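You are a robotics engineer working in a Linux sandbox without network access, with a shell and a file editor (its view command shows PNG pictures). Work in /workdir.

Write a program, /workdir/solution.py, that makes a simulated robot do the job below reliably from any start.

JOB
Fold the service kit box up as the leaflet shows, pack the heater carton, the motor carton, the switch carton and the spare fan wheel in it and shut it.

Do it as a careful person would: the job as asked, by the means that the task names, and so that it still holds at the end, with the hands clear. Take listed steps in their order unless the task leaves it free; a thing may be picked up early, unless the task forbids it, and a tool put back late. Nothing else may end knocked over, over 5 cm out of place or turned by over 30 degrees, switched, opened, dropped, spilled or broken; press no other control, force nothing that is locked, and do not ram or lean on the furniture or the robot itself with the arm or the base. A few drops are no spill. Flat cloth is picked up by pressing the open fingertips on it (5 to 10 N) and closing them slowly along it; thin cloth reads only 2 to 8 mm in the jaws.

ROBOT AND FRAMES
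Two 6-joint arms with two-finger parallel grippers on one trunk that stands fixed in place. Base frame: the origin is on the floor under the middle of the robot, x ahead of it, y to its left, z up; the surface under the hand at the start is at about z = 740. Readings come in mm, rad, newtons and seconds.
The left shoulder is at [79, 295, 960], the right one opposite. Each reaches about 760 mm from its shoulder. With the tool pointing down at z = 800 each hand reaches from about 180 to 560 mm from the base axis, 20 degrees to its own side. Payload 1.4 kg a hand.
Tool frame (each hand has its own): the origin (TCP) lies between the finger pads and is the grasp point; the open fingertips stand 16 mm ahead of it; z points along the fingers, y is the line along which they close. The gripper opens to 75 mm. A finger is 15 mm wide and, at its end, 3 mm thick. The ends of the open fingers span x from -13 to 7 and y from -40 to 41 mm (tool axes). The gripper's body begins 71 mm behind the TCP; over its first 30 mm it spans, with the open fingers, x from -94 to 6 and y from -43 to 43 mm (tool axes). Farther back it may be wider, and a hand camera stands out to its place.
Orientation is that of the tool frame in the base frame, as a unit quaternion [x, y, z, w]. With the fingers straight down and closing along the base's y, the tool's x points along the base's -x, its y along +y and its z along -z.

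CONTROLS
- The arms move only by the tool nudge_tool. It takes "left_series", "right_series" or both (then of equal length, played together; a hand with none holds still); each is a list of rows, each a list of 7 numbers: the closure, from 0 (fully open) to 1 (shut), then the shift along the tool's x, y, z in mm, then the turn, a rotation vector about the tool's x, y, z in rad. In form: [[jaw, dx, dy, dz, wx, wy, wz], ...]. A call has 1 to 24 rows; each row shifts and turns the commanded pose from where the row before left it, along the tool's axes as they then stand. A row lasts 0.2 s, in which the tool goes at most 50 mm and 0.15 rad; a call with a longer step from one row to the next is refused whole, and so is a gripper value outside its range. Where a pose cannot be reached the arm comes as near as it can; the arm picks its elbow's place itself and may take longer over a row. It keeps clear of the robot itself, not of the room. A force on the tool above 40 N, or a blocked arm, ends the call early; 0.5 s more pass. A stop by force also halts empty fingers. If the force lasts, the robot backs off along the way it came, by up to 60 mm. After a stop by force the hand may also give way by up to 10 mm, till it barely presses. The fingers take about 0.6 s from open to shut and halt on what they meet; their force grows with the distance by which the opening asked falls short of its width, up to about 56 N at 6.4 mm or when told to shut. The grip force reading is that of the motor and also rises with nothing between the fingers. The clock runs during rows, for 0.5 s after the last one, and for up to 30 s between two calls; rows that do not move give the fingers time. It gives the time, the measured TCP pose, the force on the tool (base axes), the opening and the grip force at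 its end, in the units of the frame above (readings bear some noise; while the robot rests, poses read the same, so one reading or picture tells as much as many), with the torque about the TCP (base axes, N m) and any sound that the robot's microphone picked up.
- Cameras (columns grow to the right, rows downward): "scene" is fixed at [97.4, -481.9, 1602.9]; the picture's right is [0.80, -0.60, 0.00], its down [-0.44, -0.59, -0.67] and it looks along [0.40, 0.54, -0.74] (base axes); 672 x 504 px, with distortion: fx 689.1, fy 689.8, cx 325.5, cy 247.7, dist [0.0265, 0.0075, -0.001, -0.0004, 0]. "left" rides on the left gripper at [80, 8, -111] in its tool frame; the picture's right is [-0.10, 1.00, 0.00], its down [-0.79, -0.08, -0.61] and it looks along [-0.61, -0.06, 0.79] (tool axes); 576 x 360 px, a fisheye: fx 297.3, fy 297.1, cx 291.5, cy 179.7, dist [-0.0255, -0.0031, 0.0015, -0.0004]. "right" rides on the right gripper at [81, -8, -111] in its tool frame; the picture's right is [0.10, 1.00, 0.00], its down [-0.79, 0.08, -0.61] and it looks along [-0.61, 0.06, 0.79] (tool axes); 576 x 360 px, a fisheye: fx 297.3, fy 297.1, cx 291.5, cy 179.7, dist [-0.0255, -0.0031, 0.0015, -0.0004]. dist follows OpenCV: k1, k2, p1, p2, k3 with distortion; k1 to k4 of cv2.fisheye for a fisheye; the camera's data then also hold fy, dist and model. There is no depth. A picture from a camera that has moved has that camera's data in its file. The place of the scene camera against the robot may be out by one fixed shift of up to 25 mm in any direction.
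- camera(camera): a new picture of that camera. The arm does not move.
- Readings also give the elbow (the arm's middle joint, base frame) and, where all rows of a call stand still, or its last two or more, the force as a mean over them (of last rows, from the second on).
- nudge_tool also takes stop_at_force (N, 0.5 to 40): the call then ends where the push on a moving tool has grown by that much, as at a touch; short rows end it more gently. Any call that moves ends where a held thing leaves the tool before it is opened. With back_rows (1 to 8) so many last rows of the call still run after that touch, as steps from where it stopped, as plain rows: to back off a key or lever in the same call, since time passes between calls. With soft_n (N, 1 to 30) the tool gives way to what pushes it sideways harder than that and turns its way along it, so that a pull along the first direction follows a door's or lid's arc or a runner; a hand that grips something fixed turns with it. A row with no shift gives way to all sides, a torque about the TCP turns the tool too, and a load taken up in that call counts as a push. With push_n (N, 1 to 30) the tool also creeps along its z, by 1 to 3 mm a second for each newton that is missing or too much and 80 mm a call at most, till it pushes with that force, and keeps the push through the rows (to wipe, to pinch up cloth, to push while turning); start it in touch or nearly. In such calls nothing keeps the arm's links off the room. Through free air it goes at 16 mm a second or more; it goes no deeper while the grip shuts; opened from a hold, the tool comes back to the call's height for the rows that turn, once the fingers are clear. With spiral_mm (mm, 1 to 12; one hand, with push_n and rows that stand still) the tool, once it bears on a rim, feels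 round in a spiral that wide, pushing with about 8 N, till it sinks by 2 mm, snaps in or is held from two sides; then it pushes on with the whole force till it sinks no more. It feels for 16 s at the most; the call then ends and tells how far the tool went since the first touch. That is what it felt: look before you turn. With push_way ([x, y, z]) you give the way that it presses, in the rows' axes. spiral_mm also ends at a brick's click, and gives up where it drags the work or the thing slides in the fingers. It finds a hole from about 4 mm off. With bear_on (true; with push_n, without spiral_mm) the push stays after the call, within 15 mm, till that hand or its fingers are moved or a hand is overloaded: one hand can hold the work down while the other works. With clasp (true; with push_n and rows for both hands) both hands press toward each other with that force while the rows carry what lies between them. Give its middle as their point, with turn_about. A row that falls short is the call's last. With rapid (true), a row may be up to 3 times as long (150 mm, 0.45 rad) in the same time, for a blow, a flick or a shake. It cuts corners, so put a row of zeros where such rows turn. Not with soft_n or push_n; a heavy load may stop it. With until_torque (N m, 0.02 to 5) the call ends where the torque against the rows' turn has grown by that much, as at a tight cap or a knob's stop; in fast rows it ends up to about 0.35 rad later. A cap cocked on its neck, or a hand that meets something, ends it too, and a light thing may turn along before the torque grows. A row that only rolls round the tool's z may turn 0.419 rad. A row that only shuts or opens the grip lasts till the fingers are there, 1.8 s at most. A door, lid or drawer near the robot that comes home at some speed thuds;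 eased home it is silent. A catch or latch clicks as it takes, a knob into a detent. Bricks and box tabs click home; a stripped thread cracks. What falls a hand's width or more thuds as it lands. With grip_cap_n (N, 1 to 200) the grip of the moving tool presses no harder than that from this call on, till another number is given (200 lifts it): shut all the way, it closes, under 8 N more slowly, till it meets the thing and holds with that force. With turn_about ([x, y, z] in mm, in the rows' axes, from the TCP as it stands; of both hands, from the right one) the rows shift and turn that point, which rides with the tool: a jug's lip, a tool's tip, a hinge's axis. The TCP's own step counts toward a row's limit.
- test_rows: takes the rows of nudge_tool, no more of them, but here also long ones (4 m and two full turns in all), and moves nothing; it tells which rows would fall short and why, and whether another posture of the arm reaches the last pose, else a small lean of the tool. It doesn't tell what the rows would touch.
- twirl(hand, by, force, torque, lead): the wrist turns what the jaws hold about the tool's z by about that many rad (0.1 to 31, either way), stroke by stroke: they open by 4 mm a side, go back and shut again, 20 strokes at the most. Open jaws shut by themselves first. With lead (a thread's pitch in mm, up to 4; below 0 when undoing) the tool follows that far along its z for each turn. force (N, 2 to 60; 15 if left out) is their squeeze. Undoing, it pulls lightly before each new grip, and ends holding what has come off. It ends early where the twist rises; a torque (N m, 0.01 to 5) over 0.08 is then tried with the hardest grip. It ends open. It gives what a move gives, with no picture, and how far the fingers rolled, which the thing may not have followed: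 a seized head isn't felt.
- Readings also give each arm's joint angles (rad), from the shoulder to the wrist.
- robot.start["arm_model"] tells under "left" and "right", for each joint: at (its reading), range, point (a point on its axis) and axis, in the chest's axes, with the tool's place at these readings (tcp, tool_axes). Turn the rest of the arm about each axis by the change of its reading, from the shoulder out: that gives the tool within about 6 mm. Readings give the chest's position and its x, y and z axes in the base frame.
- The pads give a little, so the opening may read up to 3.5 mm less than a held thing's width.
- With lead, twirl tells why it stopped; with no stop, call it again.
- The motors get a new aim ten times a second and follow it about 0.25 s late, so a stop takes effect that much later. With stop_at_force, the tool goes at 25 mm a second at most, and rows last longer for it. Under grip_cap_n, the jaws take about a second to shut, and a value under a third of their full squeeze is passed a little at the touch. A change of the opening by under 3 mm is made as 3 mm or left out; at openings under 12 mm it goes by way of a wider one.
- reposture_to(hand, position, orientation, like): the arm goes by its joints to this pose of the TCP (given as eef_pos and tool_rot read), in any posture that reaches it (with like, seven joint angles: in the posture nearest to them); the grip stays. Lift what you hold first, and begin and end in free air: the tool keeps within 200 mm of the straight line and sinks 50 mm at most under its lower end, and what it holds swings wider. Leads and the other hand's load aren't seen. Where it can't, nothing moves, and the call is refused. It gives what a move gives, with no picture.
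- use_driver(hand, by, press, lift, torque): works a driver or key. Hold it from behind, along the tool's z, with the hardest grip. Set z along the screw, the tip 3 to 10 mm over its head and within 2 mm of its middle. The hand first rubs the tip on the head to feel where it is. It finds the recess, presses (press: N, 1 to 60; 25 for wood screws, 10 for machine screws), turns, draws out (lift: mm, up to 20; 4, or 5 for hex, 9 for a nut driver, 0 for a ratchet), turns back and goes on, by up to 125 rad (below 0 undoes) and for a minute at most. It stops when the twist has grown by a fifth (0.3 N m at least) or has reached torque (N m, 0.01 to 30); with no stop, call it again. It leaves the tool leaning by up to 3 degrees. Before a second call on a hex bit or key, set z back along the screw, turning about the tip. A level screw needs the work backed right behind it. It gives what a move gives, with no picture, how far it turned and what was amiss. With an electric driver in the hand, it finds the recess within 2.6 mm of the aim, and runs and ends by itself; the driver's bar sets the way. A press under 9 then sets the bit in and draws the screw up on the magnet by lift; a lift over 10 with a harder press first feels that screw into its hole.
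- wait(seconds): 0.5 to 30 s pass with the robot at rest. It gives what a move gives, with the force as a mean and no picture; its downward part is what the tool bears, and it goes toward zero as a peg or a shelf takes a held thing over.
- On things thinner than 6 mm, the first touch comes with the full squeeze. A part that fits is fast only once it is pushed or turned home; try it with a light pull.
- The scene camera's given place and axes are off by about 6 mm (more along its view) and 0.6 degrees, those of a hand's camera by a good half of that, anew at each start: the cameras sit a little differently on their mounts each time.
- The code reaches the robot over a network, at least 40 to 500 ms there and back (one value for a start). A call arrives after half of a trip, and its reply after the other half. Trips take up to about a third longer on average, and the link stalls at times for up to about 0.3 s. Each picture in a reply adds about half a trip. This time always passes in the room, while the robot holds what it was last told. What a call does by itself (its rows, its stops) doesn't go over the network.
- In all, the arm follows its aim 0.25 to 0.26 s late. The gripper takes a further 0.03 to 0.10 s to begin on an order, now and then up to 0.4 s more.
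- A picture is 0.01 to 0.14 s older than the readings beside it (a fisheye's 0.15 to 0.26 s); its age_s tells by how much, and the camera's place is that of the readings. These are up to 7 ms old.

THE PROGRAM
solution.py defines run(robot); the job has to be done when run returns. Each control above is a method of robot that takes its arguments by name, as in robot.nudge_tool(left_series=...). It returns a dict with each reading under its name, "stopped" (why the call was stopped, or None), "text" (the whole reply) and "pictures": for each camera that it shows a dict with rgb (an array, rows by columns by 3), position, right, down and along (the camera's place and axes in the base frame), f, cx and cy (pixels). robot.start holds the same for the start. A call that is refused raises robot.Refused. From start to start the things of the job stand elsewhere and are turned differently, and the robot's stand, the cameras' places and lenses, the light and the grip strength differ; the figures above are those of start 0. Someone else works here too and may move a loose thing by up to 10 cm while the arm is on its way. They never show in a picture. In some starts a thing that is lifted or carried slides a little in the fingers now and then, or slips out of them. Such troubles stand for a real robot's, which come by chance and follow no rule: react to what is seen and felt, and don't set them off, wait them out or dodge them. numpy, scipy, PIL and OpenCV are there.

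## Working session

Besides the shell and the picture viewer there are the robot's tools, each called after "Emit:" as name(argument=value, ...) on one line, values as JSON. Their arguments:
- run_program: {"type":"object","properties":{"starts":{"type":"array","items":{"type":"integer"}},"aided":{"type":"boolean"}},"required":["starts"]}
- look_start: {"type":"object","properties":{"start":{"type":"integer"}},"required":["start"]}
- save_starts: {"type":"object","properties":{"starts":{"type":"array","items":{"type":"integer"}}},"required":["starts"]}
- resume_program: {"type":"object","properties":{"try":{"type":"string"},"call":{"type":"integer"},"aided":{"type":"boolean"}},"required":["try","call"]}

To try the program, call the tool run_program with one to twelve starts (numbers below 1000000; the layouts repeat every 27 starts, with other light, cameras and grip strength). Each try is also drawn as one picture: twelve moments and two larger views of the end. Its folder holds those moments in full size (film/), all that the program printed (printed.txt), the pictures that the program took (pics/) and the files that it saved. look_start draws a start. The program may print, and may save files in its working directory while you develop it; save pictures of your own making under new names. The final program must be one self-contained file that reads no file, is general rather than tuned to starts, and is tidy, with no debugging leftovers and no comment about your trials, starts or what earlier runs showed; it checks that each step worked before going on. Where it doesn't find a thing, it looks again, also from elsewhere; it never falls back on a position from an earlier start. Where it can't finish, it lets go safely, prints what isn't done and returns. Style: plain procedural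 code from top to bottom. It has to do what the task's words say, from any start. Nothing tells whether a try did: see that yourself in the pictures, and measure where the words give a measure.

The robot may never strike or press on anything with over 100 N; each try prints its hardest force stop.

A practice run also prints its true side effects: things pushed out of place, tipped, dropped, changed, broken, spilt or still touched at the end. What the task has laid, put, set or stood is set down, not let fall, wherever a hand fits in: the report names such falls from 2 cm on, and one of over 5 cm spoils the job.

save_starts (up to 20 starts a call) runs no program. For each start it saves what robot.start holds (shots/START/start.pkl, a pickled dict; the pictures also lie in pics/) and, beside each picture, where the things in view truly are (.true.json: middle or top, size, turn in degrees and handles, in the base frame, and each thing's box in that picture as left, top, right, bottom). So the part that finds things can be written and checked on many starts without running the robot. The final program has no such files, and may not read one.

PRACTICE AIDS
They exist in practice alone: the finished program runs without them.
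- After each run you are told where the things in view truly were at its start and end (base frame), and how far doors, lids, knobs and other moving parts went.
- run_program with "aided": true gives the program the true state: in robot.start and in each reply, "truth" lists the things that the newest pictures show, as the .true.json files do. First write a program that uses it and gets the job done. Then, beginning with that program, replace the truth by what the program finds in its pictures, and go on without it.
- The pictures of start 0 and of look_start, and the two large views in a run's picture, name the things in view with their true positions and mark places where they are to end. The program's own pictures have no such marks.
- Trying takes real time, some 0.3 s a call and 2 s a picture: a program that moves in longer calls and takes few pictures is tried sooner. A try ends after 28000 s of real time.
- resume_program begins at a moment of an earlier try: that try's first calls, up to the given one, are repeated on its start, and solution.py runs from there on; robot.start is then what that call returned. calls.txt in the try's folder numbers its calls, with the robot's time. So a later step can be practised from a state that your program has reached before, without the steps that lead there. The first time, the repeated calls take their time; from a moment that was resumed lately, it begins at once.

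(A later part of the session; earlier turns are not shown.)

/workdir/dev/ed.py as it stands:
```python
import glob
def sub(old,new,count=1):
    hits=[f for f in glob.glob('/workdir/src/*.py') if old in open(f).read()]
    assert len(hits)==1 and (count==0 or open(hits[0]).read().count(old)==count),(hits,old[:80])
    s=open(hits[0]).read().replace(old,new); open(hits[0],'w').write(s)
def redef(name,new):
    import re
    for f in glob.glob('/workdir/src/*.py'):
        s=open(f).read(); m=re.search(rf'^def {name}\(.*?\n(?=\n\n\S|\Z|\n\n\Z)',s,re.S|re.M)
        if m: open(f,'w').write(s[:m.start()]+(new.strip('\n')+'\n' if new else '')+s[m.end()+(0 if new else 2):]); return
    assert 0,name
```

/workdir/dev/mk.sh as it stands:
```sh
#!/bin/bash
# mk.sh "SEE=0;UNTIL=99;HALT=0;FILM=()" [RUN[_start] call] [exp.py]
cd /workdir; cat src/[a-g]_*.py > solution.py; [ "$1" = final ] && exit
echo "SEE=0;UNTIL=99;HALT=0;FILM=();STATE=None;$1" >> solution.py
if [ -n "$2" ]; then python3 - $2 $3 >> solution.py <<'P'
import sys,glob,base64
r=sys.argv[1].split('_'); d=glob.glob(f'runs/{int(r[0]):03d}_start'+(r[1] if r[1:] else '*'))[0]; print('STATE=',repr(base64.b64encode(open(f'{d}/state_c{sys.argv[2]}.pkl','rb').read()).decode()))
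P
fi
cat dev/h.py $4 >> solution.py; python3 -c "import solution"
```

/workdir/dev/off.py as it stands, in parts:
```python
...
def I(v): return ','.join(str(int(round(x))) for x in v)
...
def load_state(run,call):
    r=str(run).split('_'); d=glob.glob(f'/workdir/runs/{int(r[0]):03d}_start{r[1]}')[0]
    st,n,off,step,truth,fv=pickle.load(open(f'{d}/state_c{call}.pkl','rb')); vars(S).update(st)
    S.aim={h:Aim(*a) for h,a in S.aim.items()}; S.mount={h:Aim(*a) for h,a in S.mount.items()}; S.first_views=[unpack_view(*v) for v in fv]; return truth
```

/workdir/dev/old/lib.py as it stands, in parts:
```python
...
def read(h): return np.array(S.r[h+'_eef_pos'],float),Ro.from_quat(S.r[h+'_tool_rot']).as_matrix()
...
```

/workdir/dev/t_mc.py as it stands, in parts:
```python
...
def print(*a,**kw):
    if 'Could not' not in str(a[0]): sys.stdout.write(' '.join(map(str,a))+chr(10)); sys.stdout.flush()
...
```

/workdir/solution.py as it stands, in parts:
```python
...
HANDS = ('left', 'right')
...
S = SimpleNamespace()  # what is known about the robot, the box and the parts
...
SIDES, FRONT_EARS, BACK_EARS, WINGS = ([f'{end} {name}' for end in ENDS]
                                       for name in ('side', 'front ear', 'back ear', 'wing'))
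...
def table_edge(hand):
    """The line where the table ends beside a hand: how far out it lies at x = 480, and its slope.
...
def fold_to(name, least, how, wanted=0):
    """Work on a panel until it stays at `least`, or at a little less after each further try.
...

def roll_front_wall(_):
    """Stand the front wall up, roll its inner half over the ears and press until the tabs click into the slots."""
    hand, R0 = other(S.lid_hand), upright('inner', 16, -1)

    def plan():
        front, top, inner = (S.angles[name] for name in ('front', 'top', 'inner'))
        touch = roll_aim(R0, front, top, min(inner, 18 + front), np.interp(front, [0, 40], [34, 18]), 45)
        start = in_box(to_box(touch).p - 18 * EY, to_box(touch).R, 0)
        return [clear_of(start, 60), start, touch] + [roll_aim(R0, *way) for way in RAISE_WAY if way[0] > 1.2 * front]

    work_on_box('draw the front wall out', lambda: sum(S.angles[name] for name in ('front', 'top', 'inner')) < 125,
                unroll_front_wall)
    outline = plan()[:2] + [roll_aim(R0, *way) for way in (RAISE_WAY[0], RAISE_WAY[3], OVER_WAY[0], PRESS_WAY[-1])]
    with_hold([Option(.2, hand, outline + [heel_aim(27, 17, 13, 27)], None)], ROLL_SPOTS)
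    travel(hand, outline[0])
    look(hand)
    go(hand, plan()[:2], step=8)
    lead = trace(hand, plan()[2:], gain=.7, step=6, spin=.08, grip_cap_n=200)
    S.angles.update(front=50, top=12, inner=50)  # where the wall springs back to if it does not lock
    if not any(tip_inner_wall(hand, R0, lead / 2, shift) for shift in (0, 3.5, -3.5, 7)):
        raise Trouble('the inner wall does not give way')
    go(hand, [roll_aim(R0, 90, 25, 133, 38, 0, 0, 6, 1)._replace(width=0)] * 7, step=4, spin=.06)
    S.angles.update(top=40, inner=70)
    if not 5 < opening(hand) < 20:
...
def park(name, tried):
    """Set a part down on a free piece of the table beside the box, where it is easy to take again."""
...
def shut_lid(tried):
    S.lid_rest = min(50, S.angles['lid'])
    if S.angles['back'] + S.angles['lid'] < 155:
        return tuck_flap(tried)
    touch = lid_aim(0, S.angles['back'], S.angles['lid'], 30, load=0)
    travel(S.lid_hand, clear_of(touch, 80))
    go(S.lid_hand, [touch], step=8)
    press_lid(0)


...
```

Emit:
resume_program(try="128_start175", call=492, aided=true)

```text
start 175: the program ran to its end; ended at 1546 s after 363 calls; force stops 0; side effects: none; picture: runs/130_start175/film.png
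truly, at the start (base frame, mm): service kit box middle [434.0, 150.0, 741.0], turned 177.0 degrees; heater carton middle [377.0, 499.0, 753.0], turned -176.0 degrees; service kit box inside top [434.0, 148.0, 743.0], turned 177.0 degrees; motor carton middle [574.0, 391.0, 753.0], turned -86.0 degrees; switch carton middle [313.0, -214.0, 751.0], turned -41.0 degrees; spare fan wheel middle [586.0, -106.0, 748.0], turned 8.0 degrees; service kit box right lid wing middle [324.0, -30.0, 741.0], turned to 0.0 degrees (shut 90.0, open 0.0); service kit box right back ear middle [318.0, 63.0, 741.0], turned to 0.0 degrees (shut 90.0, open 0.0); service kit box right front ear middle [328.0, 251.0, 741.0], turned to -0.0 degrees (shut 90.0, open 0.0); service kit box lid middle [425.0, -32.0, 741.0], turned to -0.0 degrees (shut 90.0, open 0.0); service kit box back wall middle [429.0, 56.0, 741.0], turned to -0.0 degrees (shut 90.0, open 0.0); service kit box right side middle [323.0, 156.0, 741.0], turned to -0.0 degrees (shut 90.0, open 0.0); service kit box lid flap middle [420.0, -116.0, 741.0], turned to 0.0 degrees (shut 90.0, open 0.0); service kit box wall top middle [440.0, 272.0, 741.0], turned to -0.0 degrees (shut 90.0, open 0.0); service kit box inner wall middle [442.0, 299.0, 741.0], turned to 0.0 degrees (shut 90.0, open 0.0); service kit box front wall middle [439.0, 244.0, 741.0], turned to -0.0 degrees (shut 90.0, open 0.0)
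truly, at the end (base frame, mm): service kit box middle [404.0, 42.0, 742.0], turned -170.0 degrees; heater carton middle [377.0, 499.0, 753.0], turned -176.0 degrees; service kit box inside top [404.0, 40.0, 743.0], turned -170.0 degrees; motor carton middle [574.0, 391.0, 753.0], turned -86.0 degrees; switch carton middle [321.0, -287.0, 751.0], turned -44.0 degrees; spare fan wheel middle [494.0, -351.0, 748.0], turned 10.0 degrees; service kit box inner wall middle [388.0, 134.0, 810.0], turned to 52.5 degrees (shut 90.0, open 0.0); service kit box wall top middle [387.0, 140.0, 784.0], turned to 0.9 degrees (shut 90.0, open 0.0); service kit box right lid wing middle [336.0, -158.0, 742.0], turned to 0.1 degrees (shut 90.0, open 0.0); service kit box lid flap middle [449.0, -221.0, 741.0], turned to 0.0 degrees (shut 90.0, open 0.0); service kit box front wall middle [390.0, 124.0, 762.0], turned to 54.5 degrees (shut 90.0, open 0.0); service kit box right front ear middle [326.0, 99.0, 774.0], turned to 82.2 degrees (shut 90.0, open 0.0); service kit box left front ear middle [453.0, 120.0, 771.0], turned to 84.7 degrees (shut 90.0, open 0.0); service kit box lid middle [435.0, -138.0, 742.0], turned to -0.0 degrees (shut 90.0, open 0.0); yellow banded nozzle middle [270.0, -500.0, 763.0], turned -90.0 degrees; service kit box right back ear middle [348.0, -39.0, 773.0], turned to 81.1 degrees (shut 90.0, open 0.0)
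truly, parts that move: service kit box right lid wing turns from 90 (shut) to 0 (open) degrees: 0 at the start, 0 to 0.2 on the way, 0.1 at the end; service kit box right back ear turns from 90 (shut) to 0 (open) degrees: 0 at the start, -0.9 to 153 on the way, 81.1 at the end; service kit box right front ear turns from 90 (shut) to 0 (open) degrees: -0 at the start, -0.8 to 154.3 on the way, 82.2 at the end; service kit box lid turns from 90 (shut) to 0 (open) degrees: -0 at the start, -0 to 0.7 on the way, -0 at the end; service kit box back wall turns from 90 (shut) to 0 (open) degrees: -0 at the start, -3.2 to 3.8 on the way, 0 at the end; service kit box right side turns from 90 (shut) to 0 (open) degrees: -0 at the start, -0 to 120.8 on the way, 71 at the end; service kit box lid flap turns from 90 (shut) to 0 (open) degrees: 0 at the start, 0 to 0 on the way, 0 at the end; service kit box wall top turns from 90 (shut) to 0 (open) degrees: -0 at the start, -0.2 to 12.3 on the way, 0.9 at the end
Could not lock the front wall this time: the inner wall does not give way
Could not lock the front wall this time: the inner wall does not give way
Could not lock the front wall this time: the inner wall does not give way
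Could not lock the front wall this time: the inner wall does not give way
Could not lock the front wall this time: the inner wall does not give way
Could not lock the front wall this time: the inner wall does not give way
```

Emit:
resume_program(try="128_start162", call=910, aided=true)

```text
start 162: the program ran to its end; ended at 2088 s after 68 calls; force stops 0; side effects: none; picture: runs/131_start162/film.png
truly, at the start (base frame, mm): service kit box middle [467.0, 147.0, 741.0], turned 162.0 degrees; heater carton middle [605.0, 404.0, 753.0], turned 41.0 degrees; service kit box inside top [467.0, 146.0, 743.0], turned 162.0 degrees; motor carton middle [699.0, 86.0, 753.0], turned 119.0 degrees; switch carton middle [654.0, -62.0, 751.0], turned -114.0 degrees; spare fan wheel middle [519.0, -305.0, 748.0], turned -149.0 degrees; yellow banded nozzle middle [370.0, -550.0, 763.0], turned -90.0 degrees; service kit box right side middle [361.0, 182.0, 741.0], turned to 0.0 degrees (shut 90.0, open 0.0); service kit box right back ear middle [333.0, 94.0, 741.0], turned to 0.0 degrees (shut 90.0, open 0.0); service kit box right front ear middle [391.0, 272.0, 741.0], turned to -0.0 degrees (shut 90.0, open 0.0); service kit box right lid wing middle [314.0, 3.0, 741.0], turned to 0.0 degrees (shut 90.0, open 0.0); red banded nozzle middle [370.0, -630.0, 767.0], turned -90.0 degrees; blue banded nozzle middle [445.0, -590.0, 767.0], turned -90.0 degrees; service kit box back wall middle [438.0, 58.0, 741.0], turned to -0.0 degrees (shut 90.0, open 0.0); service kit box lid middle [410.0, -26.0, 741.0], turned to -0.0 degrees (shut 90.0, open 0.0); service kit box front wall middle [496.0, 236.0, 741.0], turned to -0.0 degrees (shut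 90.0, open 0.0)
truly, at the end (base frame, mm): service kit box middle [395.0, 57.0, 741.0], turned 176.0 degrees; service kit box wall top middle [400.0, 123.0, 791.0], turned to 85.0 degrees (shut 90.0, open 0.0); service kit box front wall middle [400.0, 126.0, 766.0], turned to 89.4 degrees (shut 90.0, open 0.0); service kit box inner wall middle [400.0, 119.0, 767.0], turned to 94.2 degrees (shut 90.0, open 0.0); service kit box right side middle [309.0, 63.0, 766.0], turned to 89.7 degrees (shut 90.0, open 0.0); service kit box right lid wing middle [316.0, 58.0, 769.0], turned to 99.6 degrees (shut 90.0, open 0.0); service kit box lid middle [395.0, 50.0, 787.0], turned to 95.3 degrees (shut 90.0, open 0.0); yellow banded nozzle middle [370.0, -550.0, 763.0], turned -90.0 degrees; service kit box left side middle [482.0, 51.0, 766.0], turned to 89.8 degrees (shut 90.0, open 0.0); service kit box back wall middle [390.0, -13.0, 766.0], turned to 87.7 degrees (shut 90.0, open 0.0); blue banded nozzle middle [445.0, -590.0, 767.0], turned -90.0 degrees; red banded nozzle middle [370.0, -630.0, 767.0], turned -90.0 degrees; green banded nozzle middle [445.0, -680.0, 770.0], turned -90.0 degrees
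truly, parts that move: service kit box right side turns from 90 (shut) to 0 (open) degrees: 0 at the start, 0 to 122.1 on the way, 89.7 at the end; service kit box right back ear turns from 90 (shut) to 0 (open) degrees: 0 at the start, -1.1 to 172 on the way, 89.5 at the end; service kit box right front ear turns from 90 (shut) to 0 (open) degrees: -0 at the start, -1.1 to 152.6 on the way, 89.6 at the end; service kit box right lid wing turns from 90 (shut) to 0 (open) degrees: 0 at the start, 0 to 172 on the way, 99.6 at the end; service kit box back wall turns from 90 (shut) to 0 (open) degrees: -0 at the start, -1.1 to 90.7 on the way, 87.7 at the end; service kit box lid turns from 90 (shut) to 0 (open) degrees: -0 at the start, -1.9 to 95.3 on the way, 95.3 at the end; service kit box front wall turns from 90 (shut) to 0 (open) degrees: -0 at the start, -0.2 to 92.8 on the way, 89.4 at the end; service kit box lid flap turns from 90 (shut) to 0 (open) degrees: 0 at the start, 0 to 111.8 on the way, 84.4 at the end
```

```bash
cd /workdir && dev/mk.sh final; grep -v "travel\|go_home\|settle" runs/130_start175/log.txt | cut -c1-150 | sed 's/<fold_front_wall//; s/<roll_front_wall//' | sed -n '1,85p'
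```

```text
TRUTH 401,39,-81 {'front': 0, 'top': 0, 'inner': 27, 'back': 0, 'lid': 0, 'flap': 0, 'NS': 77, 'NFE': 82, 'NBE': 81, 'NW': 0, 'FS': 77, 'FFE': 85, 'FB
heater carton -46,-458,0 -5
motor carton -224,-321,0 85
switch carton 132,309,0 -53
spare fan wheel -29,399,0 1
   SEE#467 review:912<prepare 400,38,-81 NS=71 FS=83 err [-1.6, -0.7, 0.3] NS=71/77 FS=83/77
##### step 5 fold the front wall (call 467) t=909
=== lock the front wall try 0 (call 467, step 5)
#470 with_hold:1274<with_hold r:0,44,20 e0,-1,3 F0,1,0 o0 g37 | 
#471 with_hold:1275<with_hold r:7,48,-2 e7,3,-7 F-1,1,16 o0 g38 | 
#472 with_hold:1275<with_hold r:8,49,-2 e8,4,-7 F2,1,19 o0 g37 | 
   OPT roll_front_wall:1635 left 0.20  z28,68,-68 x96,-19,19 1 hold 0,45
   SEE#475 look:901 400,40,-81 NW=-4 err [-0.6, 2.6, 0.2]  tip 0,0,-2
#476 roll_front_wall:1638 l:60,-180,4 e2,0,1 F1,0,0 o0 g35 | 
#477 roll_front_wall:1639 l:58,-162,1 e0,0,-2 F-1,-2,0 o0 g36 | 
#478 roll_front_wall:1639 l:58,-146,7 e1,-3,-2 F-3,-4,-2 o0 g36 | front=2 top=4 inner=35
#479 roll_front_wall:1639 l:58,-132,27 e1,-1,-3 F-1,-2,0 o0 g35 | front=11 top=7 inner=43
#480 roll_front_wall:1639 l:59,-119,48 e1,-1,-6 F-1,-4,0 o0 g36 | front=30
#481 roll_front_wall:1639 l:57,-96,66 e1,-2,-8 F3,-2,-1 o0 g36 | front=52
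#482 roll_front_wall:1639 l:54,-85,65 e-3,-1,-2 F0,-3,2 o35 g0 | front=65 inner=46
#483 tip_inner_wall:1592 l:55,-61,64 e-4,1,-3 F-3,-2,0 o42 g0 | front=84 inner=42 NFE=87 FFE=88
#484 tip_inner_wall:1592 l:56,-61,64 e-6,2,-3 F3,-1,1 o42 g0 | 
#485 tip_inner_wall:1592 l:57,-55,63 e-6,4,0 F1,-2,1 o46 g0 | front=91 inner=44 NFE=96 FFE=91
#486 tip_inner_wall:1592 l:57,-55,63 e-6,6,2 F0,1,2 o46 g0 | 
#487 tip_inner_wall:1592 l:58,-53,57 e-6,8,4 F0,0,5 o40 g1 | top=12 inner=58 NFE=102 FFE=96
#488 tip_inner_wall:1592 l:57,-54,56 e-7,9,5 F3,-1,7 o40 g1 | 
#489 tip_inner_wall:1594 l:58,-52,56 e-7,12,5 F2,0,8 o40 g1 | front=93 inner=62 NS=74 NFE=106 FFE=109
#490 tip_inner_wall:1594 l:57,-51,52 e-8,14,4 F0,0,13 o40 g2 | front=94 inner=68 NS=76 NFE=110 FS=78
#491 tip_inner_wall:1594 l:57,-51,49 e-9,17,4 F0,1,20 o40 g2 | inner=73 NS=78 NFE=111
#492 tip_inner_wall:1592 l:58,-56,64 e-1,2,-3 F5,-1,3 o43 g0 | front=87 top=3 inner=48 NS=72 NFE=89 FFE=89
#493 tip_inner_wall:1592 l:57,-57,64 e-3,4,-3 F-1,1,1 o43 g0 | 
#494 tip_inner_wall:1592 l:59,-53,61 e-2,4,-2 F1,0,0 o43 g0 | top=5 inner=60 NFE=91
#495 tip_inner_wall:1592 l:59,-54,61 e-1,5,-1 F5,-3,2 o43 g0 | 
#496 tip_inner_wall:1592 l:58,-50,58 e-1,7,3 F2,-1,4 o40 g1 | front=90 inner=66 NFE=98
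#497 tip_inner_wall:1592 l:57,-50,57 e-1,8,5 F0,0,6 o40 g1 | 
#498 tip_inner_wall:1594 l:57,-47,56 e-2,12,5 F2,-1,7 o40 g1 | front=93 top=7 inner=70 NS=75 NFE=103
#499 tip_inner_wall:1594 l:57,-47,51 e-3,15,2 F1,1,12 o40 g2 | inner=77 NS=77 NFE=106 FFE=106
#500 tip_inner_wall:1594 l:57,-47,48 e-4,18,3 F2,1,20 o40 g2 | top=9 inner=80
#501 tip_inner_wall:1592 l:57,-62,64 e-2,4,-3 F1,0,0 o43 g1 | front=80 top=4 inner=56 NS=72 NFE=86 FFE=87
#502 tip_inner_wall:1592 l:57,-64,64 e-3,4,-3 F0,1,1 o43 g0 | 
#503 tip_inner_wall:1592 l:58,-61,61 e-2,4,-2 F-5,-1,-1 o43 g0 | inner=67
#504 tip_inner_wall:1592 l:59,-61,60 e-2,5,-2 F-1,0,1 o43 g0 | 
#505 tip_inner_wall:1592 l:58,-57,59 e-1,7,3 F1,0,4 o41 g2 | front=83 top=6 inner=71 NFE=92
#506 tip_inner_wall:1592 l:58,-57,59 e-1,9,6 F2,0,5 o41 g1 | 
#507 tip_inner_wall:1594 l:57,-52,57 e-3,14,6 F2,0,8 o41 g1 | front=88 inner=73 NFE=101 FFE=89
#508 tip_inner_wall:1594 l:56,-49,52 e-4,22,4 F1,3,13 o38 g4 | front=92 inner=77 NS=75 NFE=108 FFE=100
#509 tip_inner_wall:1594 l:56,-48,48 e-6,30,3 F2,5,18 o39 g5 | front=94 inner=81 NS=78 NFE=112 FFE=113
#510 tip_inner_wall:1592 l:58,-55,61 e-1,0,-6 F0,0,0 o45 g0 | front=86 top=3 inner=55 NS=72 NFE=89 FFE=89
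#511 tip_inner_wall:1592 l:58,-55,61 e-2,1,-8 F-1,-1,-1 o45 g0 | 
#512 tip_inner_wall:1592 l:59,-50,61 e-1,1,-6 F0,-2,0 o45 g0 | front=90 inner=59 NFE=95
#513 tip_inner_wall:1592 l:58,-50,61 e-1,1,-6 F0,-1,1 o45 g0 | 
#514 tip_inner_wall:1592 l:58,-48,60 e-1,2,0 F-3,2,2 o42 g0 | top=4 inner=66 NFE=98 FFE=94
#515 tip_inner_wall:1592 l:58,-47,58 e-1,3,2 F0,0,5 o42 g0 | NS=74
#516 tip_inner_wall:1594 l:58,-45,55 e-1,6,4 F2,-2,7 o39 g2 | front=93 inner=73 NS=76 NFE=103 FFE=108
#517 tip_inner_wall:1594 l:57,-46,50 e-2,7,2 F1,1,13 o39 g3 | top=6 inner=80 NS=78 FFE=106
#518 tip_inner_wall:1594 l:57,-45,48 e-3,9,3 F1,-1,20 o39 g2 | top=9 inner=82 NFE=105
   TROUBLE the inner wall does not give way
#519 withdraw:1182<back_off l:52,-46,123 e2,2,-4 F0,0,-2 o59 g0 | front=54 top=1 inner=49 NS=71 NFE=82
#523 withdraw:1182<back_off r:13,61,71 e2,-1,-3 F0,-1,-2 o0 g37 | 
   SEE#530 review:912 401,38,-81 front=55 top=5 inner=45 NW=0 FS=80 err [-0.1, -0.8, 0.3] 
=== lock the front wall try 1 (call 530, step 5)
#533 with_hold:1274<with_hold r:-2,45,19 e-2,0,1 F0,0,3 o0 g35 | 
#534 with_hold:1275<with_hold r:5,47,-1 e5,2,-8 F2,1,18 o0 g36 | 
   OPT roll_front_wall:1635 left 0.20  z28,68,-68 x96,-19,19 1 hold 0,45
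   SEE#537 look:901 401,40,-80 top=-2 err [-0.5, 1.2, 0.7]  tip 0,0,-1
#538 roll_front_wall:1638 l:57,-119,67 e-1,0,0 F0,0,1 o0 g35 | 
#539 roll_front_wall:1639 l:58,-102,66 e0,-1,-1 F0,0,0 o0 g36 | 
#540 roll_front_wall:1639 l:55,-86,57 e-3,0,-4 F5,0,3 o35 g0 | front=69 inner=56
#541 tip_inner_wall:1592 l:58,-61,61 e-1,0,-5 F-2,0,-1 o45 g0 | front=83 NFE=87
#542 tip_inner_wall:1592 l:58,-61,64 e-1,1,-5 F1,-1,-2 o45 g0 | 
#543 tip_inner_wall:1592 l:58,-56,62 e-1,3,-3 F0,-1,1 o45 g0 | front=85 top=4 inner=62 NFE=91
#544 tip_inner_wall:1592 l:58,-56,61 e-1,3,-2 F0,0,1 o45 g0 | 
#545 tip_inner_wall:1592 l:58,-52,60 e-1,7,3 F3,-1,4 o42 g1 | front=90 inner=67 NFE=99
#546 tip_inner_wall:1592 l:56,-52,59 e-3,9,6 F-1,1,6 o42 g1 | 
#547 tip_inner_wall:1594 l:57,-50,58 e-4,14,7 F2,0,8 o40 g1 | front=92 inner=71 NS=73 NFE=104
#548 tip_inner_wall:1594 l:56,-48,53 e-5,20,5 F2,3,12 o40 g3 | front=94 top=6 inner=76 NS=76 NFE=110
#549 tip_inner_wall:1594 l:56,-48,49 e-7,25,4 F1,1,20 o40 g3 | top=8 inner=79 NS=78 NFE=112
#550 tip_inner_wall:1592 l:57,-58,61 e-2,0,-5 F3,-1,1 o43 g0 | front=85 top=3 inner=57 NS=72 NFE=88
#551 tip_inner_wall:1592 l:57,-59,62 e-2,0,-7 F1,-1,1 o43 g1 | 
#552 tip_inner_wall:1592 l:58,-53,62 e-2,1,-5 F-3,-1,-1 o43 g0 | front=89 inner=60 NFE=94
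#553 tip_inner_wall:1592 l:58,-53,61 e-1,2,-4 F1,-1,3 o43 g0 | 
#554 tip_inner_wall:1592 l:58,-50,60 e-1,3,1 F1,-1,4 o40 g1 | front=91 top=4 inner=68 NS=74 NFE=99
#555 tip_inner_wall:1592 l:57,-51,58 e-2,4,4 F-1,0,4 o40 g0 | 
#556 tip_inner_wall:1594 l:58,-48,56 e-2,7,5 F2,-1,7 o40 g2 | front=93 inner=73 NS=75 NFE=104
#557 tip_inner_wall:1594 l:58,-49,51 e-3,9,3 F1,0,13 o40 g2 | top=7 inner=80 NS=78
```

```bash
cd /workdir && grep -v "travel\|go_home\|settle" runs/131_start162/log.txt | cut -c1-170 | sed 's/<shut_lid//; s/<tuck_flap//' | sed -n '1,60p'
```

```text
TRUTH 395,45,-94 {'front': 89, 'top': 85, 'inner': 94, 'back': 4, 'lid': 0, 'flap': 54, 'NS': 90, 'NFE': 90, 'NBE': 94, 'NW': 100, 'FS': 89, 'FFE': 90, 'FBE': 92, 'FW': 1
heater carton -47,6,3 -90
motor carton 12,38,3 0
switch carton 6,-21,3 -89
spare fan wheel 43,-19,3 -90
   SEE#921 review:912<prepare 395,44,-94 NW=97 err [-0.4, -1.1, -0.3] 
##### step 9 shut the box (call 921) t=1955
=== shut the lid try 0 (call 921, step 9)
   OPT tuck_flap:2011 left 0.30  z0,50,-87 x100,0,0 5
   SEE#925 look:901 395,44,-94  err [0.4, -1.3, -0.2]  tip 0,0,1
#926 tuck_flap:2016 l:-2,-64,41 e-2,0,3 F0,-2,1 o45 g0 | 
#927 tuck_flap:2017 l:-1,-65,40 e-1,0,2 F2,1,2 o21 g0 | 
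#928 tuck_flap:2017 l:0,-65,38 e0,0,2 F1,0,0 o21 g0 | 
   OPT lift_lid:1961 right 0.21  z-28,-41,-87 x96,-12,-25 3
   SEE#932 look:901<lift_lid 394,45,-94 flap=60 err [-1.1, -0.5, -0.1] lid=-6/-0 flap=60/54 tip 0,0,1
#933 lift_lid:1965 r:1,255,33 e1,0,1 F1,-1,2 o40 g0 | 
#934 lift_lid:1966 r:1,254,32 e1,0,0 F1,0,0 o2 g34 | flap=62
#935 lift_lid:1969 r:0,144,179 e0,3,-1 F4,4,-2 o2 g34 | lid=6 flap=44
#936 lift_lid:1972 r:19,250,146 e2,0,-3 F4,1,-2 o34 g0 | lid=0 flap=53
   SEE#938 look:901<lift_lid 394,46,-94 back=14 lid=1 flap=52 err [0.6, -1.3, -0.8] back=14/4 tip 1,0,0
   OPT swing_lid_over:1997 right 0.30  z0,-79,-62 x100,0,0 5
#941 swing_lid_over:2000 r:1,276,19 e1,0,1 F0,-1,2 o23 g0 | 
#942 swing_lid_over:2001 r:2,155,98 e2,-3,2 F4,1,-1 o45 g0 | back=55 lid=5
#943 swing_lid_over:2003 r:0,124,83 e0,-8,11 F0,2,1 o45 g0 | back=65
#944 swing_lid_over:2003 r:1,101,87 e1,-9,5 F1,1,0 o45 g0 | back=77
#945 swing_lid_over:2003 r:1,77,86 e1,-6,3 F-3,1,0 o45 g0 | back=91 lid=7
#946 swing_lid_over:2003 r:2,64,73 e2,3,-4 F1,4,0 o45 g0 | lid=24
#947 swing_lid_over:2003 r:2,54,64 e2,2,-4 F-2,2,3 o51 g0 | lid=43
#948 swing_lid_over:2003 r:2,52,59 e2,2,-1 F2,5,5 o54 g0 | lid=49
#949 tuck_flap:2022 l:2,-126,79 e2,2,-3 F2,0,-1 o0 g42 | flap=47
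#950 tuck_flap:2023 r:2,49,55 e2,-1,-4 F0,1,3 o54 g0 | lid=60
   SEE#952 look:901 395,51,-95 lid=59 flap=50 NW=82 err [1.3, -0.5, -0.6] NW=82/100 BAD tip 0,1,1
#953 tuck_flap:2026 l:2,-103,73 e2,0,1 F-1,-1,0 o0 g42 | 
#954 tuck_flap:2029 l:0,-78,71 e2,-3,1 F2,-4,0 o0 g43 r:2,52,53 e2,2,-6 F0,2,3 o54 g0 | lid=63 flap=48
#955 tuck_flap:2029 l:0,-64,68 e2,-3,-2 F2,-4,0 o0 g42 r:2,53,56 e2,3,-3 F0,4,5 o57 g0 | lid=57 flap=79
#956 tuck_flap:2029 l:0,-51,69 e2,-1,-3 F2,-4,-2 o0 g42 r:2,51,59 e2,1,0 F-1,5,6 o57 g0 | lid=52 flap=101
#957 tuck_flap:2029 l:0,-51,69 e2,-1,-3 F1,-4,-1 o0 g42 r:2,51,58 e2,1,0 F0,5,6 o57 g0 | 
#958 tuck_flap:2029 l:0,-48,59 e2,3,-2 F1,-3,-1 o0 g42 r:2,50,54 e2,2,3 F1,5,9 o60 g0 | lid=56 flap=111
#959 tuck_flap:2029 l:0,-50,46 e2,4,-4 F0,-2,-2 o0 g42 r:2,48,49 e2,0,2 F0,4,13 o60 g2 | lid=62
#960 tuck_flap:2029 l:0,-58,43 e2,0,-7 F-2,-1,1 o0 g42 r:2,47,43 e2,0,0 F1,4,14 o60 g3 | lid=69 flap=107
#961 tuck_flap:2029 l:0,-59,44 e2,0,-9 F0,0,1 o0 g42 r:1,51,33 e1,4,-9 F-1,2,12 o60 g3 | back=87 lid=88 NBE=89 FBE=89
#962 tuck_flap:2032 l:2,-113,77 e2,0,-4 F1,1,0 o0 g42 r:1,52,30 e1,6,-13 F0,1,8 o60 g2 | lid=95 flap=84
#963 press_lid:2039 r:1,54,32 e1,8,-9 F1,1,8 o60 g1 | 
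#964 press_lid:2040 r:1,48,109 e1,2,-20 F0,1,-1 o60 g0 | 
#965 press_lid:2040 r:0,48,124 e0,2,-5 F2,0,-1 o60 g0 | 
   SEE#975 review:912<press_lid 396,56,-94 back=86 lid=91 err [2.2, -1.5, -0.1] NW=82/100 FBE=95/90 BAD
##### END 975 t=2061
   SEE#980 review:912 396,56,-94 back=86 lid=91 err [2.5, -1.0, -0.1] NW=82/100 FBE=95/90 BAD
```

```bash
cd /workdir && python3 - <<'E'
exec(open('/workdir/dev/ed.py').read())
sub("def roll_front_wall(_):","def roll_front_wall(tried):")
sub('''                unroll_front_wall)
''','''                unroll_front_wall)
    if tried:  # a miss pushes the sides out, and that lifts their ears into the inner wall's way
        for name in SIDES:
            fold_to(name, 68, nudge_side, wanted=90)
''')
sub("    S.lid_rest = min(50, S.angles['lid'])\n","    S.lid_rest = min(60 - 10 * tried, S.angles['lid'])  # the lower this is, the harder the lid is pressed\n")
E
dev/mk.sh final && python3 -c "import solution" && python3 -m pyflakes solution.py; awk 'length>120' solution.py; cat > /tmp/a.py <<'E'
exec(open('/workdir/dev/off.py').read())
load_state('129_206',66)
S.edges={h:table_edge(h) for h in HANDS}; print(S.edges)
def choose(options,skip=0): print(len(options), options and (options[0].hand, round(options[0].score,2), I(options[0].shape[2]))); return options
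def carry(*a): pass
park('motor carton',0)
E
python3 /tmp/a.py; cp solution.py dev/solution_132.py
```

```text
{'left': (np.float64(618.0), np.float64(0.04000000000000001)), 'right': (np.float64(698.0), 0)}
38 ('left', np.float64(0.22), '435,550,740,180')
python3.13: No module named pyflakes
```

Emit:
run_program(starts=[211,212,213,214,215,216,218,223,226,229,233,236], aided=false)

```text
start 211: the program ran to its end; ended at 2121 s after 1037 calls; force stops 0; side effects: none; picture: runs/132_start211/film.png
truly, at the start (base frame, mm): service kit box middle [442.0, -182.0, 741.0], turned -14.0 degrees; heater carton middle [449.0, 270.0, 753.0], turned -89.0 degrees; service kit box inside top [442.0, -180.0, 743.0], turned -14.0 degrees; motor carton middle [654.0, 211.0, 753.0], turned -115.0 degrees; switch carton middle [509.0, -365.0, 751.0], turned 104.0 degrees; spare fan wheel middle [591.0, -410.0, 748.0], turned -56.0 degrees; yellow banded nozzle middle [320.0, -700.0, 763.0], turned -90.0 degrees; blue banded nozzle middle [395.0, -740.0, 767.0], turned -90.0 degrees; red banded nozzle middle [320.0, -780.0, 767.0], turned -90.0 degrees; service kit box left lid wing middle [390.0, 22.0, 741.0], turned to 0.0 degrees (shut 90.0, open 0.0); service kit box left back ear middle [357.0, -64.0, 741.0], turned to 0.0 degrees (shut 90.0, open 0.0); green banded nozzle middle [395.0, -830.0, 770.0], turned -90.0 degrees; white banded nozzle middle [320.0, -860.0, 770.0], turned -90.0 degrees; service kit box lid middle [487.0, -5.0, 741.0], turned to -0.0 degrees (shut 90.0, open 0.0); service kit box left side middle [334.0, -154.0, 741.0], turned to -0.0 degrees (shut 90.0, open 0.0); service kit box inner wall middle [405.0,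 -326.0, 741.0], turned to 0.0 degrees (shut 90.0, open 0.0)
truly, at the end (base frame, mm): service kit box wall top middle [409.0, -123.0, 791.0], turned to 81.4 degrees (shut 90.0, open 0.0); service kit box front wall middle [409.0, -127.0, 766.0], turned to 89.5 degrees (shut 90.0, open 0.0); service kit box inner wall middle [409.0, -120.0, 767.0], turned to 97.7 degrees (shut 90.0, open 0.0); service kit box left side middle [319.0, -61.0, 766.0], turned to 89.7 degrees (shut 90.0, open 0.0); service kit box left lid wing middle [327.0, -56.0, 769.0], turned to 99.6 degrees (shut 90.0, open 0.0); service kit box lid middle [406.0, -50.0, 787.0], turned to 95.3 degrees (shut 90.0, open 0.0); service kit box right side middle [492.0, -54.0, 766.0], turned to 89.8 degrees (shut 90.0, open 0.0); service kit box back wall middle [403.0, 13.0, 766.0], turned to 87.7 degrees (shut 90.0, open 0.0)
truly, parts that move: service kit box left lid wing turns from 90 (shut) to 0 (open) degrees: 0 at the start, 0 to 172 on the way, 99.6 at the end; service kit box left back ear turns from 90 (shut) to 0 (open) degrees: 0 at the start, -0.8 to 172 on the way, 89.5 at the end; service kit box lid turns from 90 (shut) to 0 (open) degrees: -0 at the start, -1.8 to 95.3 on the way, 95.3 at the end; service kit box left side turns from 90 (shut) to 0 (open) degrees: -0 at the start, -0 to 125.2 on the way, 89.7 at the end; service kit box inner wall turns from 90 (shut) to 0 (open) degrees: 0 at the start, 0 to 123.9 on the way, 97.7 at the end; service kit box left front ear turns from 90 (shut) to 0 (open) degrees: -0 at the start, -0.9 to 153.1 on the way, 89.6 at the end; service kit box wall top turns from 90 (shut) to 0 (open) degrees: -0 at the start, -0.4 to 88.4 on the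 way, 81.4 at the end; service kit box front wall turns from 90 (shut) to 0 (open) degrees: -0 at the start, -0.3 to 91 on the way, 89.5 at the end
Could not move the heater carton out of the way this time: the heater carton has been moved
Could not move the heater carton out of the way this time: stopped in row 10 (left hand): the held thing left the tool; the commanded pose is now the measured one
The box is folded, packed and shut.

start 212: the program ran to its end; ended at 2090 s after 986 calls; force stops 0; side effects: none; picture: runs/132_start212/film.png
truly, at the start (base frame, mm): service kit box middle [440.0, 39.0, 741.0], turned -20.0 degrees; heater carton middle [471.0, 377.0, 753.0], turned 165.0 degrees; service kit box inside top [441.0, 40.0, 743.0], turned -20.0 degrees; motor carton middle [614.0, 411.0, 753.0], turned 65.0 degrees; switch carton middle [407.0, -181.0, 751.0], turned -27.0 degrees; spare fan wheel middle [444.0, -367.0, 748.0], turned 85.0 degrees; service kit box inner wall middle [389.0, -101.0, 741.0], turned to 0.0 degrees (shut 90.0, open 0.0); service kit box wall top middle [398.0, -75.0, 741.0], turned to -0.0 degrees (shut 90.0, open 0.0); service kit box left front ear middle [303.0, -12.0, 741.0], turned to -0.0 degrees (shut 90.0, open 0.0); service kit box front wall middle [408.0, -49.0, 741.0], turned to -0.0 degrees (shut 90.0, open 0.0); service kit box left side middle [336.0, 77.0, 741.0], turned to -0.0 degrees (shut 90.0, open 0.0); service kit box right front ear middle [512.0, -89.0, 741.0], turned to -0.0 degrees (shut 90.0, open 0.0); service kit box right side middle [545.0, 0.0, 741.0], turned to -0.0 degrees (shut 90.0, open 0.0); service kit box left back ear middle [369.0, 165.0, 741.0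], turned to 0.0 degrees (shut 90.0, open 0.0); service kit box back wall middle [473.0, 127.0, 741.0], turned to -0.0 degrees (shut 90.0, open 0.0); service kit box right back ear middle [577.0, 88.0, 741.0], turned to 0.0 degrees (shut 90.0, open 0.0)
truly, at the end (base frame, mm): service kit box wall top middle [406.0, -119.0, 791.0], turned to 83.6 degrees (shut 90.0, open 0.0); service kit box front wall middle [406.0, -122.0, 766.0], turned to 89.5 degrees (shut 90.0, open 0.0); service kit box inner wall middle [406.0, -115.0, 767.0], turned to 95.6 degrees (shut 90.0, open 0.0); service kit box left side middle [318.0, -55.0, 766.0], turned to 89.7 degrees (shut 90.0, open 0.0); service kit box left lid wing middle [325.0, -50.0, 769.0], turned to 100.0 degrees (shut 90.0, open 0.0); service kit box lid middle [404.0, -46.0, 787.0], turned to 95.3 degrees (shut 90.0, open 0.0); yellow banded nozzle middle [320.0, -550.0, 763.0], turned -90.0 degrees; service kit box back wall middle [402.0, 17.0, 766.0], turned to 87.7 degrees (shut 90.0, open 0.0); service kit box right side middle [491.0, -50.0, 766.0], turned to 89.8 degrees (shut 90.0, open 0.0); blue banded nozzle middle [395.0, -590.0, 767.0], turned -90.0 degrees; red banded nozzle middle [320.0, -630.0, 767.0], turned -90.0 degrees; green banded nozzle middle [395.0, -680.0, 770.0], turned -90.0 degrees
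truly, parts that move: service kit box inner wall turns from 90 (shut) to 0 (open) degrees: 0 at the start, 0 to 120.7 on the way, 95.6 at the end; service kit box wall top turns from 90 (shut) to 0 (open) degrees: -0 at the start, -0.3 to 89.2 on the way, 83.6 at the end; service kit box left front ear turns from 90 (shut) to 0 (open) degrees: -0 at the start, -2.8 to 153.5 on the way, 89.6 at the end; service kit box front wall turns from 90 (shut) to 0 (open) degrees: -0 at the start, -0.1 to 91.2 on the way, 89.5 at the end; service kit box left side turns from 90 (shut) to 0 (open) degrees: -0 at the start, -0 to 128.2 on the way, 89.7 at the end; service kit box right front ear turns from 90 (shut) to 0 (open) degrees: -0 at the start, -2.1 to 158.1 on the way, 89.6 at the end; service kit box right side turns from 90 (shut) to 0 (open) degrees: -0 at the start, -0 to 126.3 on the way, 89.8 at the end; service kit box left back ear turns from 90 (shut) to 0 (open) degrees: 0 at the start, -3.2 to 172 on the way, 89.5 at the end
Could not pack the switch carton this time: the switch carton has been moved
The box is folded, packed and shut.

start 213: the program ran to its end; ended at 2042 s after 1038 calls; force stops 1, the hardest at 40 N; side effects: none; picture: runs/132_start213/film.png
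truly, at the start (base frame, mm): service kit box middle [506.0, 156.0, 741.0], turned -177.0 degrees; heater carton middle [287.0, 259.0, 753.0], turned 127.0 degrees; service kit box inside top [506.0, 154.0, 743.0], turned -177.0 degrees; motor carton middle [503.0, 417.0, 753.0], turned 134.0 degrees; switch carton middle [625.0, -267.0, 751.0], turned -132.0 degrees; spare fan wheel middle [354.0, -341.0, 748.0], turned -115.0 degrees; service kit box right front ear middle [391.0, 245.0, 741.0], turned to -0.0 degrees (shut 90.0, open 0.0); service kit box right side middle [395.0, 151.0, 741.0], turned to -0.0 degrees (shut 90.0, open 0.0); yellow banded nozzle middle [270.0, -600.0, 763.0], turned -90.0 degrees; blue banded nozzle middle [345.0, -640.0, 767.0], turned -90.0 degrees; service kit box front wall middle [502.0, 250.0, 741.0], turned to -0.0 degrees (shut 90.0, open 0.0); service kit box wall top middle [501.0, 277.0, 741.0], turned to -0.0 degrees (shut 90.0, open 0.0); service kit box inner wall middle [499.0, 305.0, 741.0], turned to 0.0 degrees (shut 90.0, open 0.0); service kit box right back ear middle [400.0, 57.0, 741.0], turned to 0.0 degrees (shut 90.0, open 0.0); red banded nozzle middle [270.0, -680.0, 767.0], turned -90.0 degrees; green banded nozzle middle [345.0, -730.0, 770.0], turned -90.0 degrees
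truly, at the end (base frame, mm): service kit box middle [402.0, 57.0, 741.0], turned 177.0 degrees; service kit box wall top middle [405.0, 123.0, 791.0], turned to 84.2 degrees (shut 90.0, open 0.0); service kit box front wall middle [405.0, 127.0, 766.0], turned to 89.4 degrees (shut 90.0, open 0.0); service kit box inner wall middle [405.0, 119.0, 767.0], turned to 94.9 degrees (shut 90.0, open 0.0); service kit box right side middle [315.0, 62.0, 766.0], turned to 89.7 degrees (shut 90.0, open 0.0); service kit box right lid wing middle [323.0, 56.0, 769.0], turned to 99.3 degrees (shut 90.0, open 0.0); service kit box lid middle [401.0, 50.0, 787.0], turned to 95.3 degrees (shut 90.0, open 0.0); service kit box left side middle [488.0, 53.0, 766.0], turned to 89.8 degrees (shut 90.0, open 0.0); service kit box back wall middle [398.0, -13.0, 766.0], turned to 87.7 degrees (shut 90.0, open 0.0); yellow banded nozzle middle [270.0, -600.0, 763.0], turned -90.0 degrees; blue banded nozzle middle [345.0, -640.0, 767.0], turned -90.0 degrees; red banded nozzle middle [270.0, -680.0, 767.0], turned -90.0 degrees
truly, parts that move: service kit box right front ear turns from 90 (shut) to 0 (open) degrees: -0 at the start, -1 to 154.5 on the way, 89.6 at the end; service kit box right side turns from 90 (shut) to 0 (open) degrees: -0 at the start, -0 to 121.3 on the way, 89.7 at the end; service kit box front wall turns from 90 (shut) to 0 (open) degrees: -0 at the start, -0.2 to 91.6 on the way, 89.4 at the end; service kit box wall top turns from 90 (shut) to 0 (open) degrees: -0 at the start, -0.2 to 90.7 on the way, 84.2 at the end; service kit box inner wall turns from 90 (shut) to 0 (open) degrees: 0 at the start, 0 to 126.2 on the way, 94.9 at the end; service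 kit box right back ear turns from 90 (shut) to 0 (open) degrees: 0 at the start, -1.1 to 172 on the way, 89.5 at the end; service kit box back wall turns from 90 (shut) to 0 (open) degrees: -0 at the start, -1.6 to 90.7 on the way, 87.7 at the end; service kit box left front ear turns from 90 (shut) to 0 (open) degrees: -0 at the start, -1.2 to 158.4 on the way, 89.6 at the end
Could not fold the far side this time: stopped in row 18 (left hand): the force on the tool passed its limit at 40 N (the readings are from after the stop); the commanded pose is now the measured one
The box is folded, packed and shut.

start 214: the program ran to its end; ended at 1977 s after 1128 calls; force stops 0; side effects: none; picture: runs/132_start214/film.png
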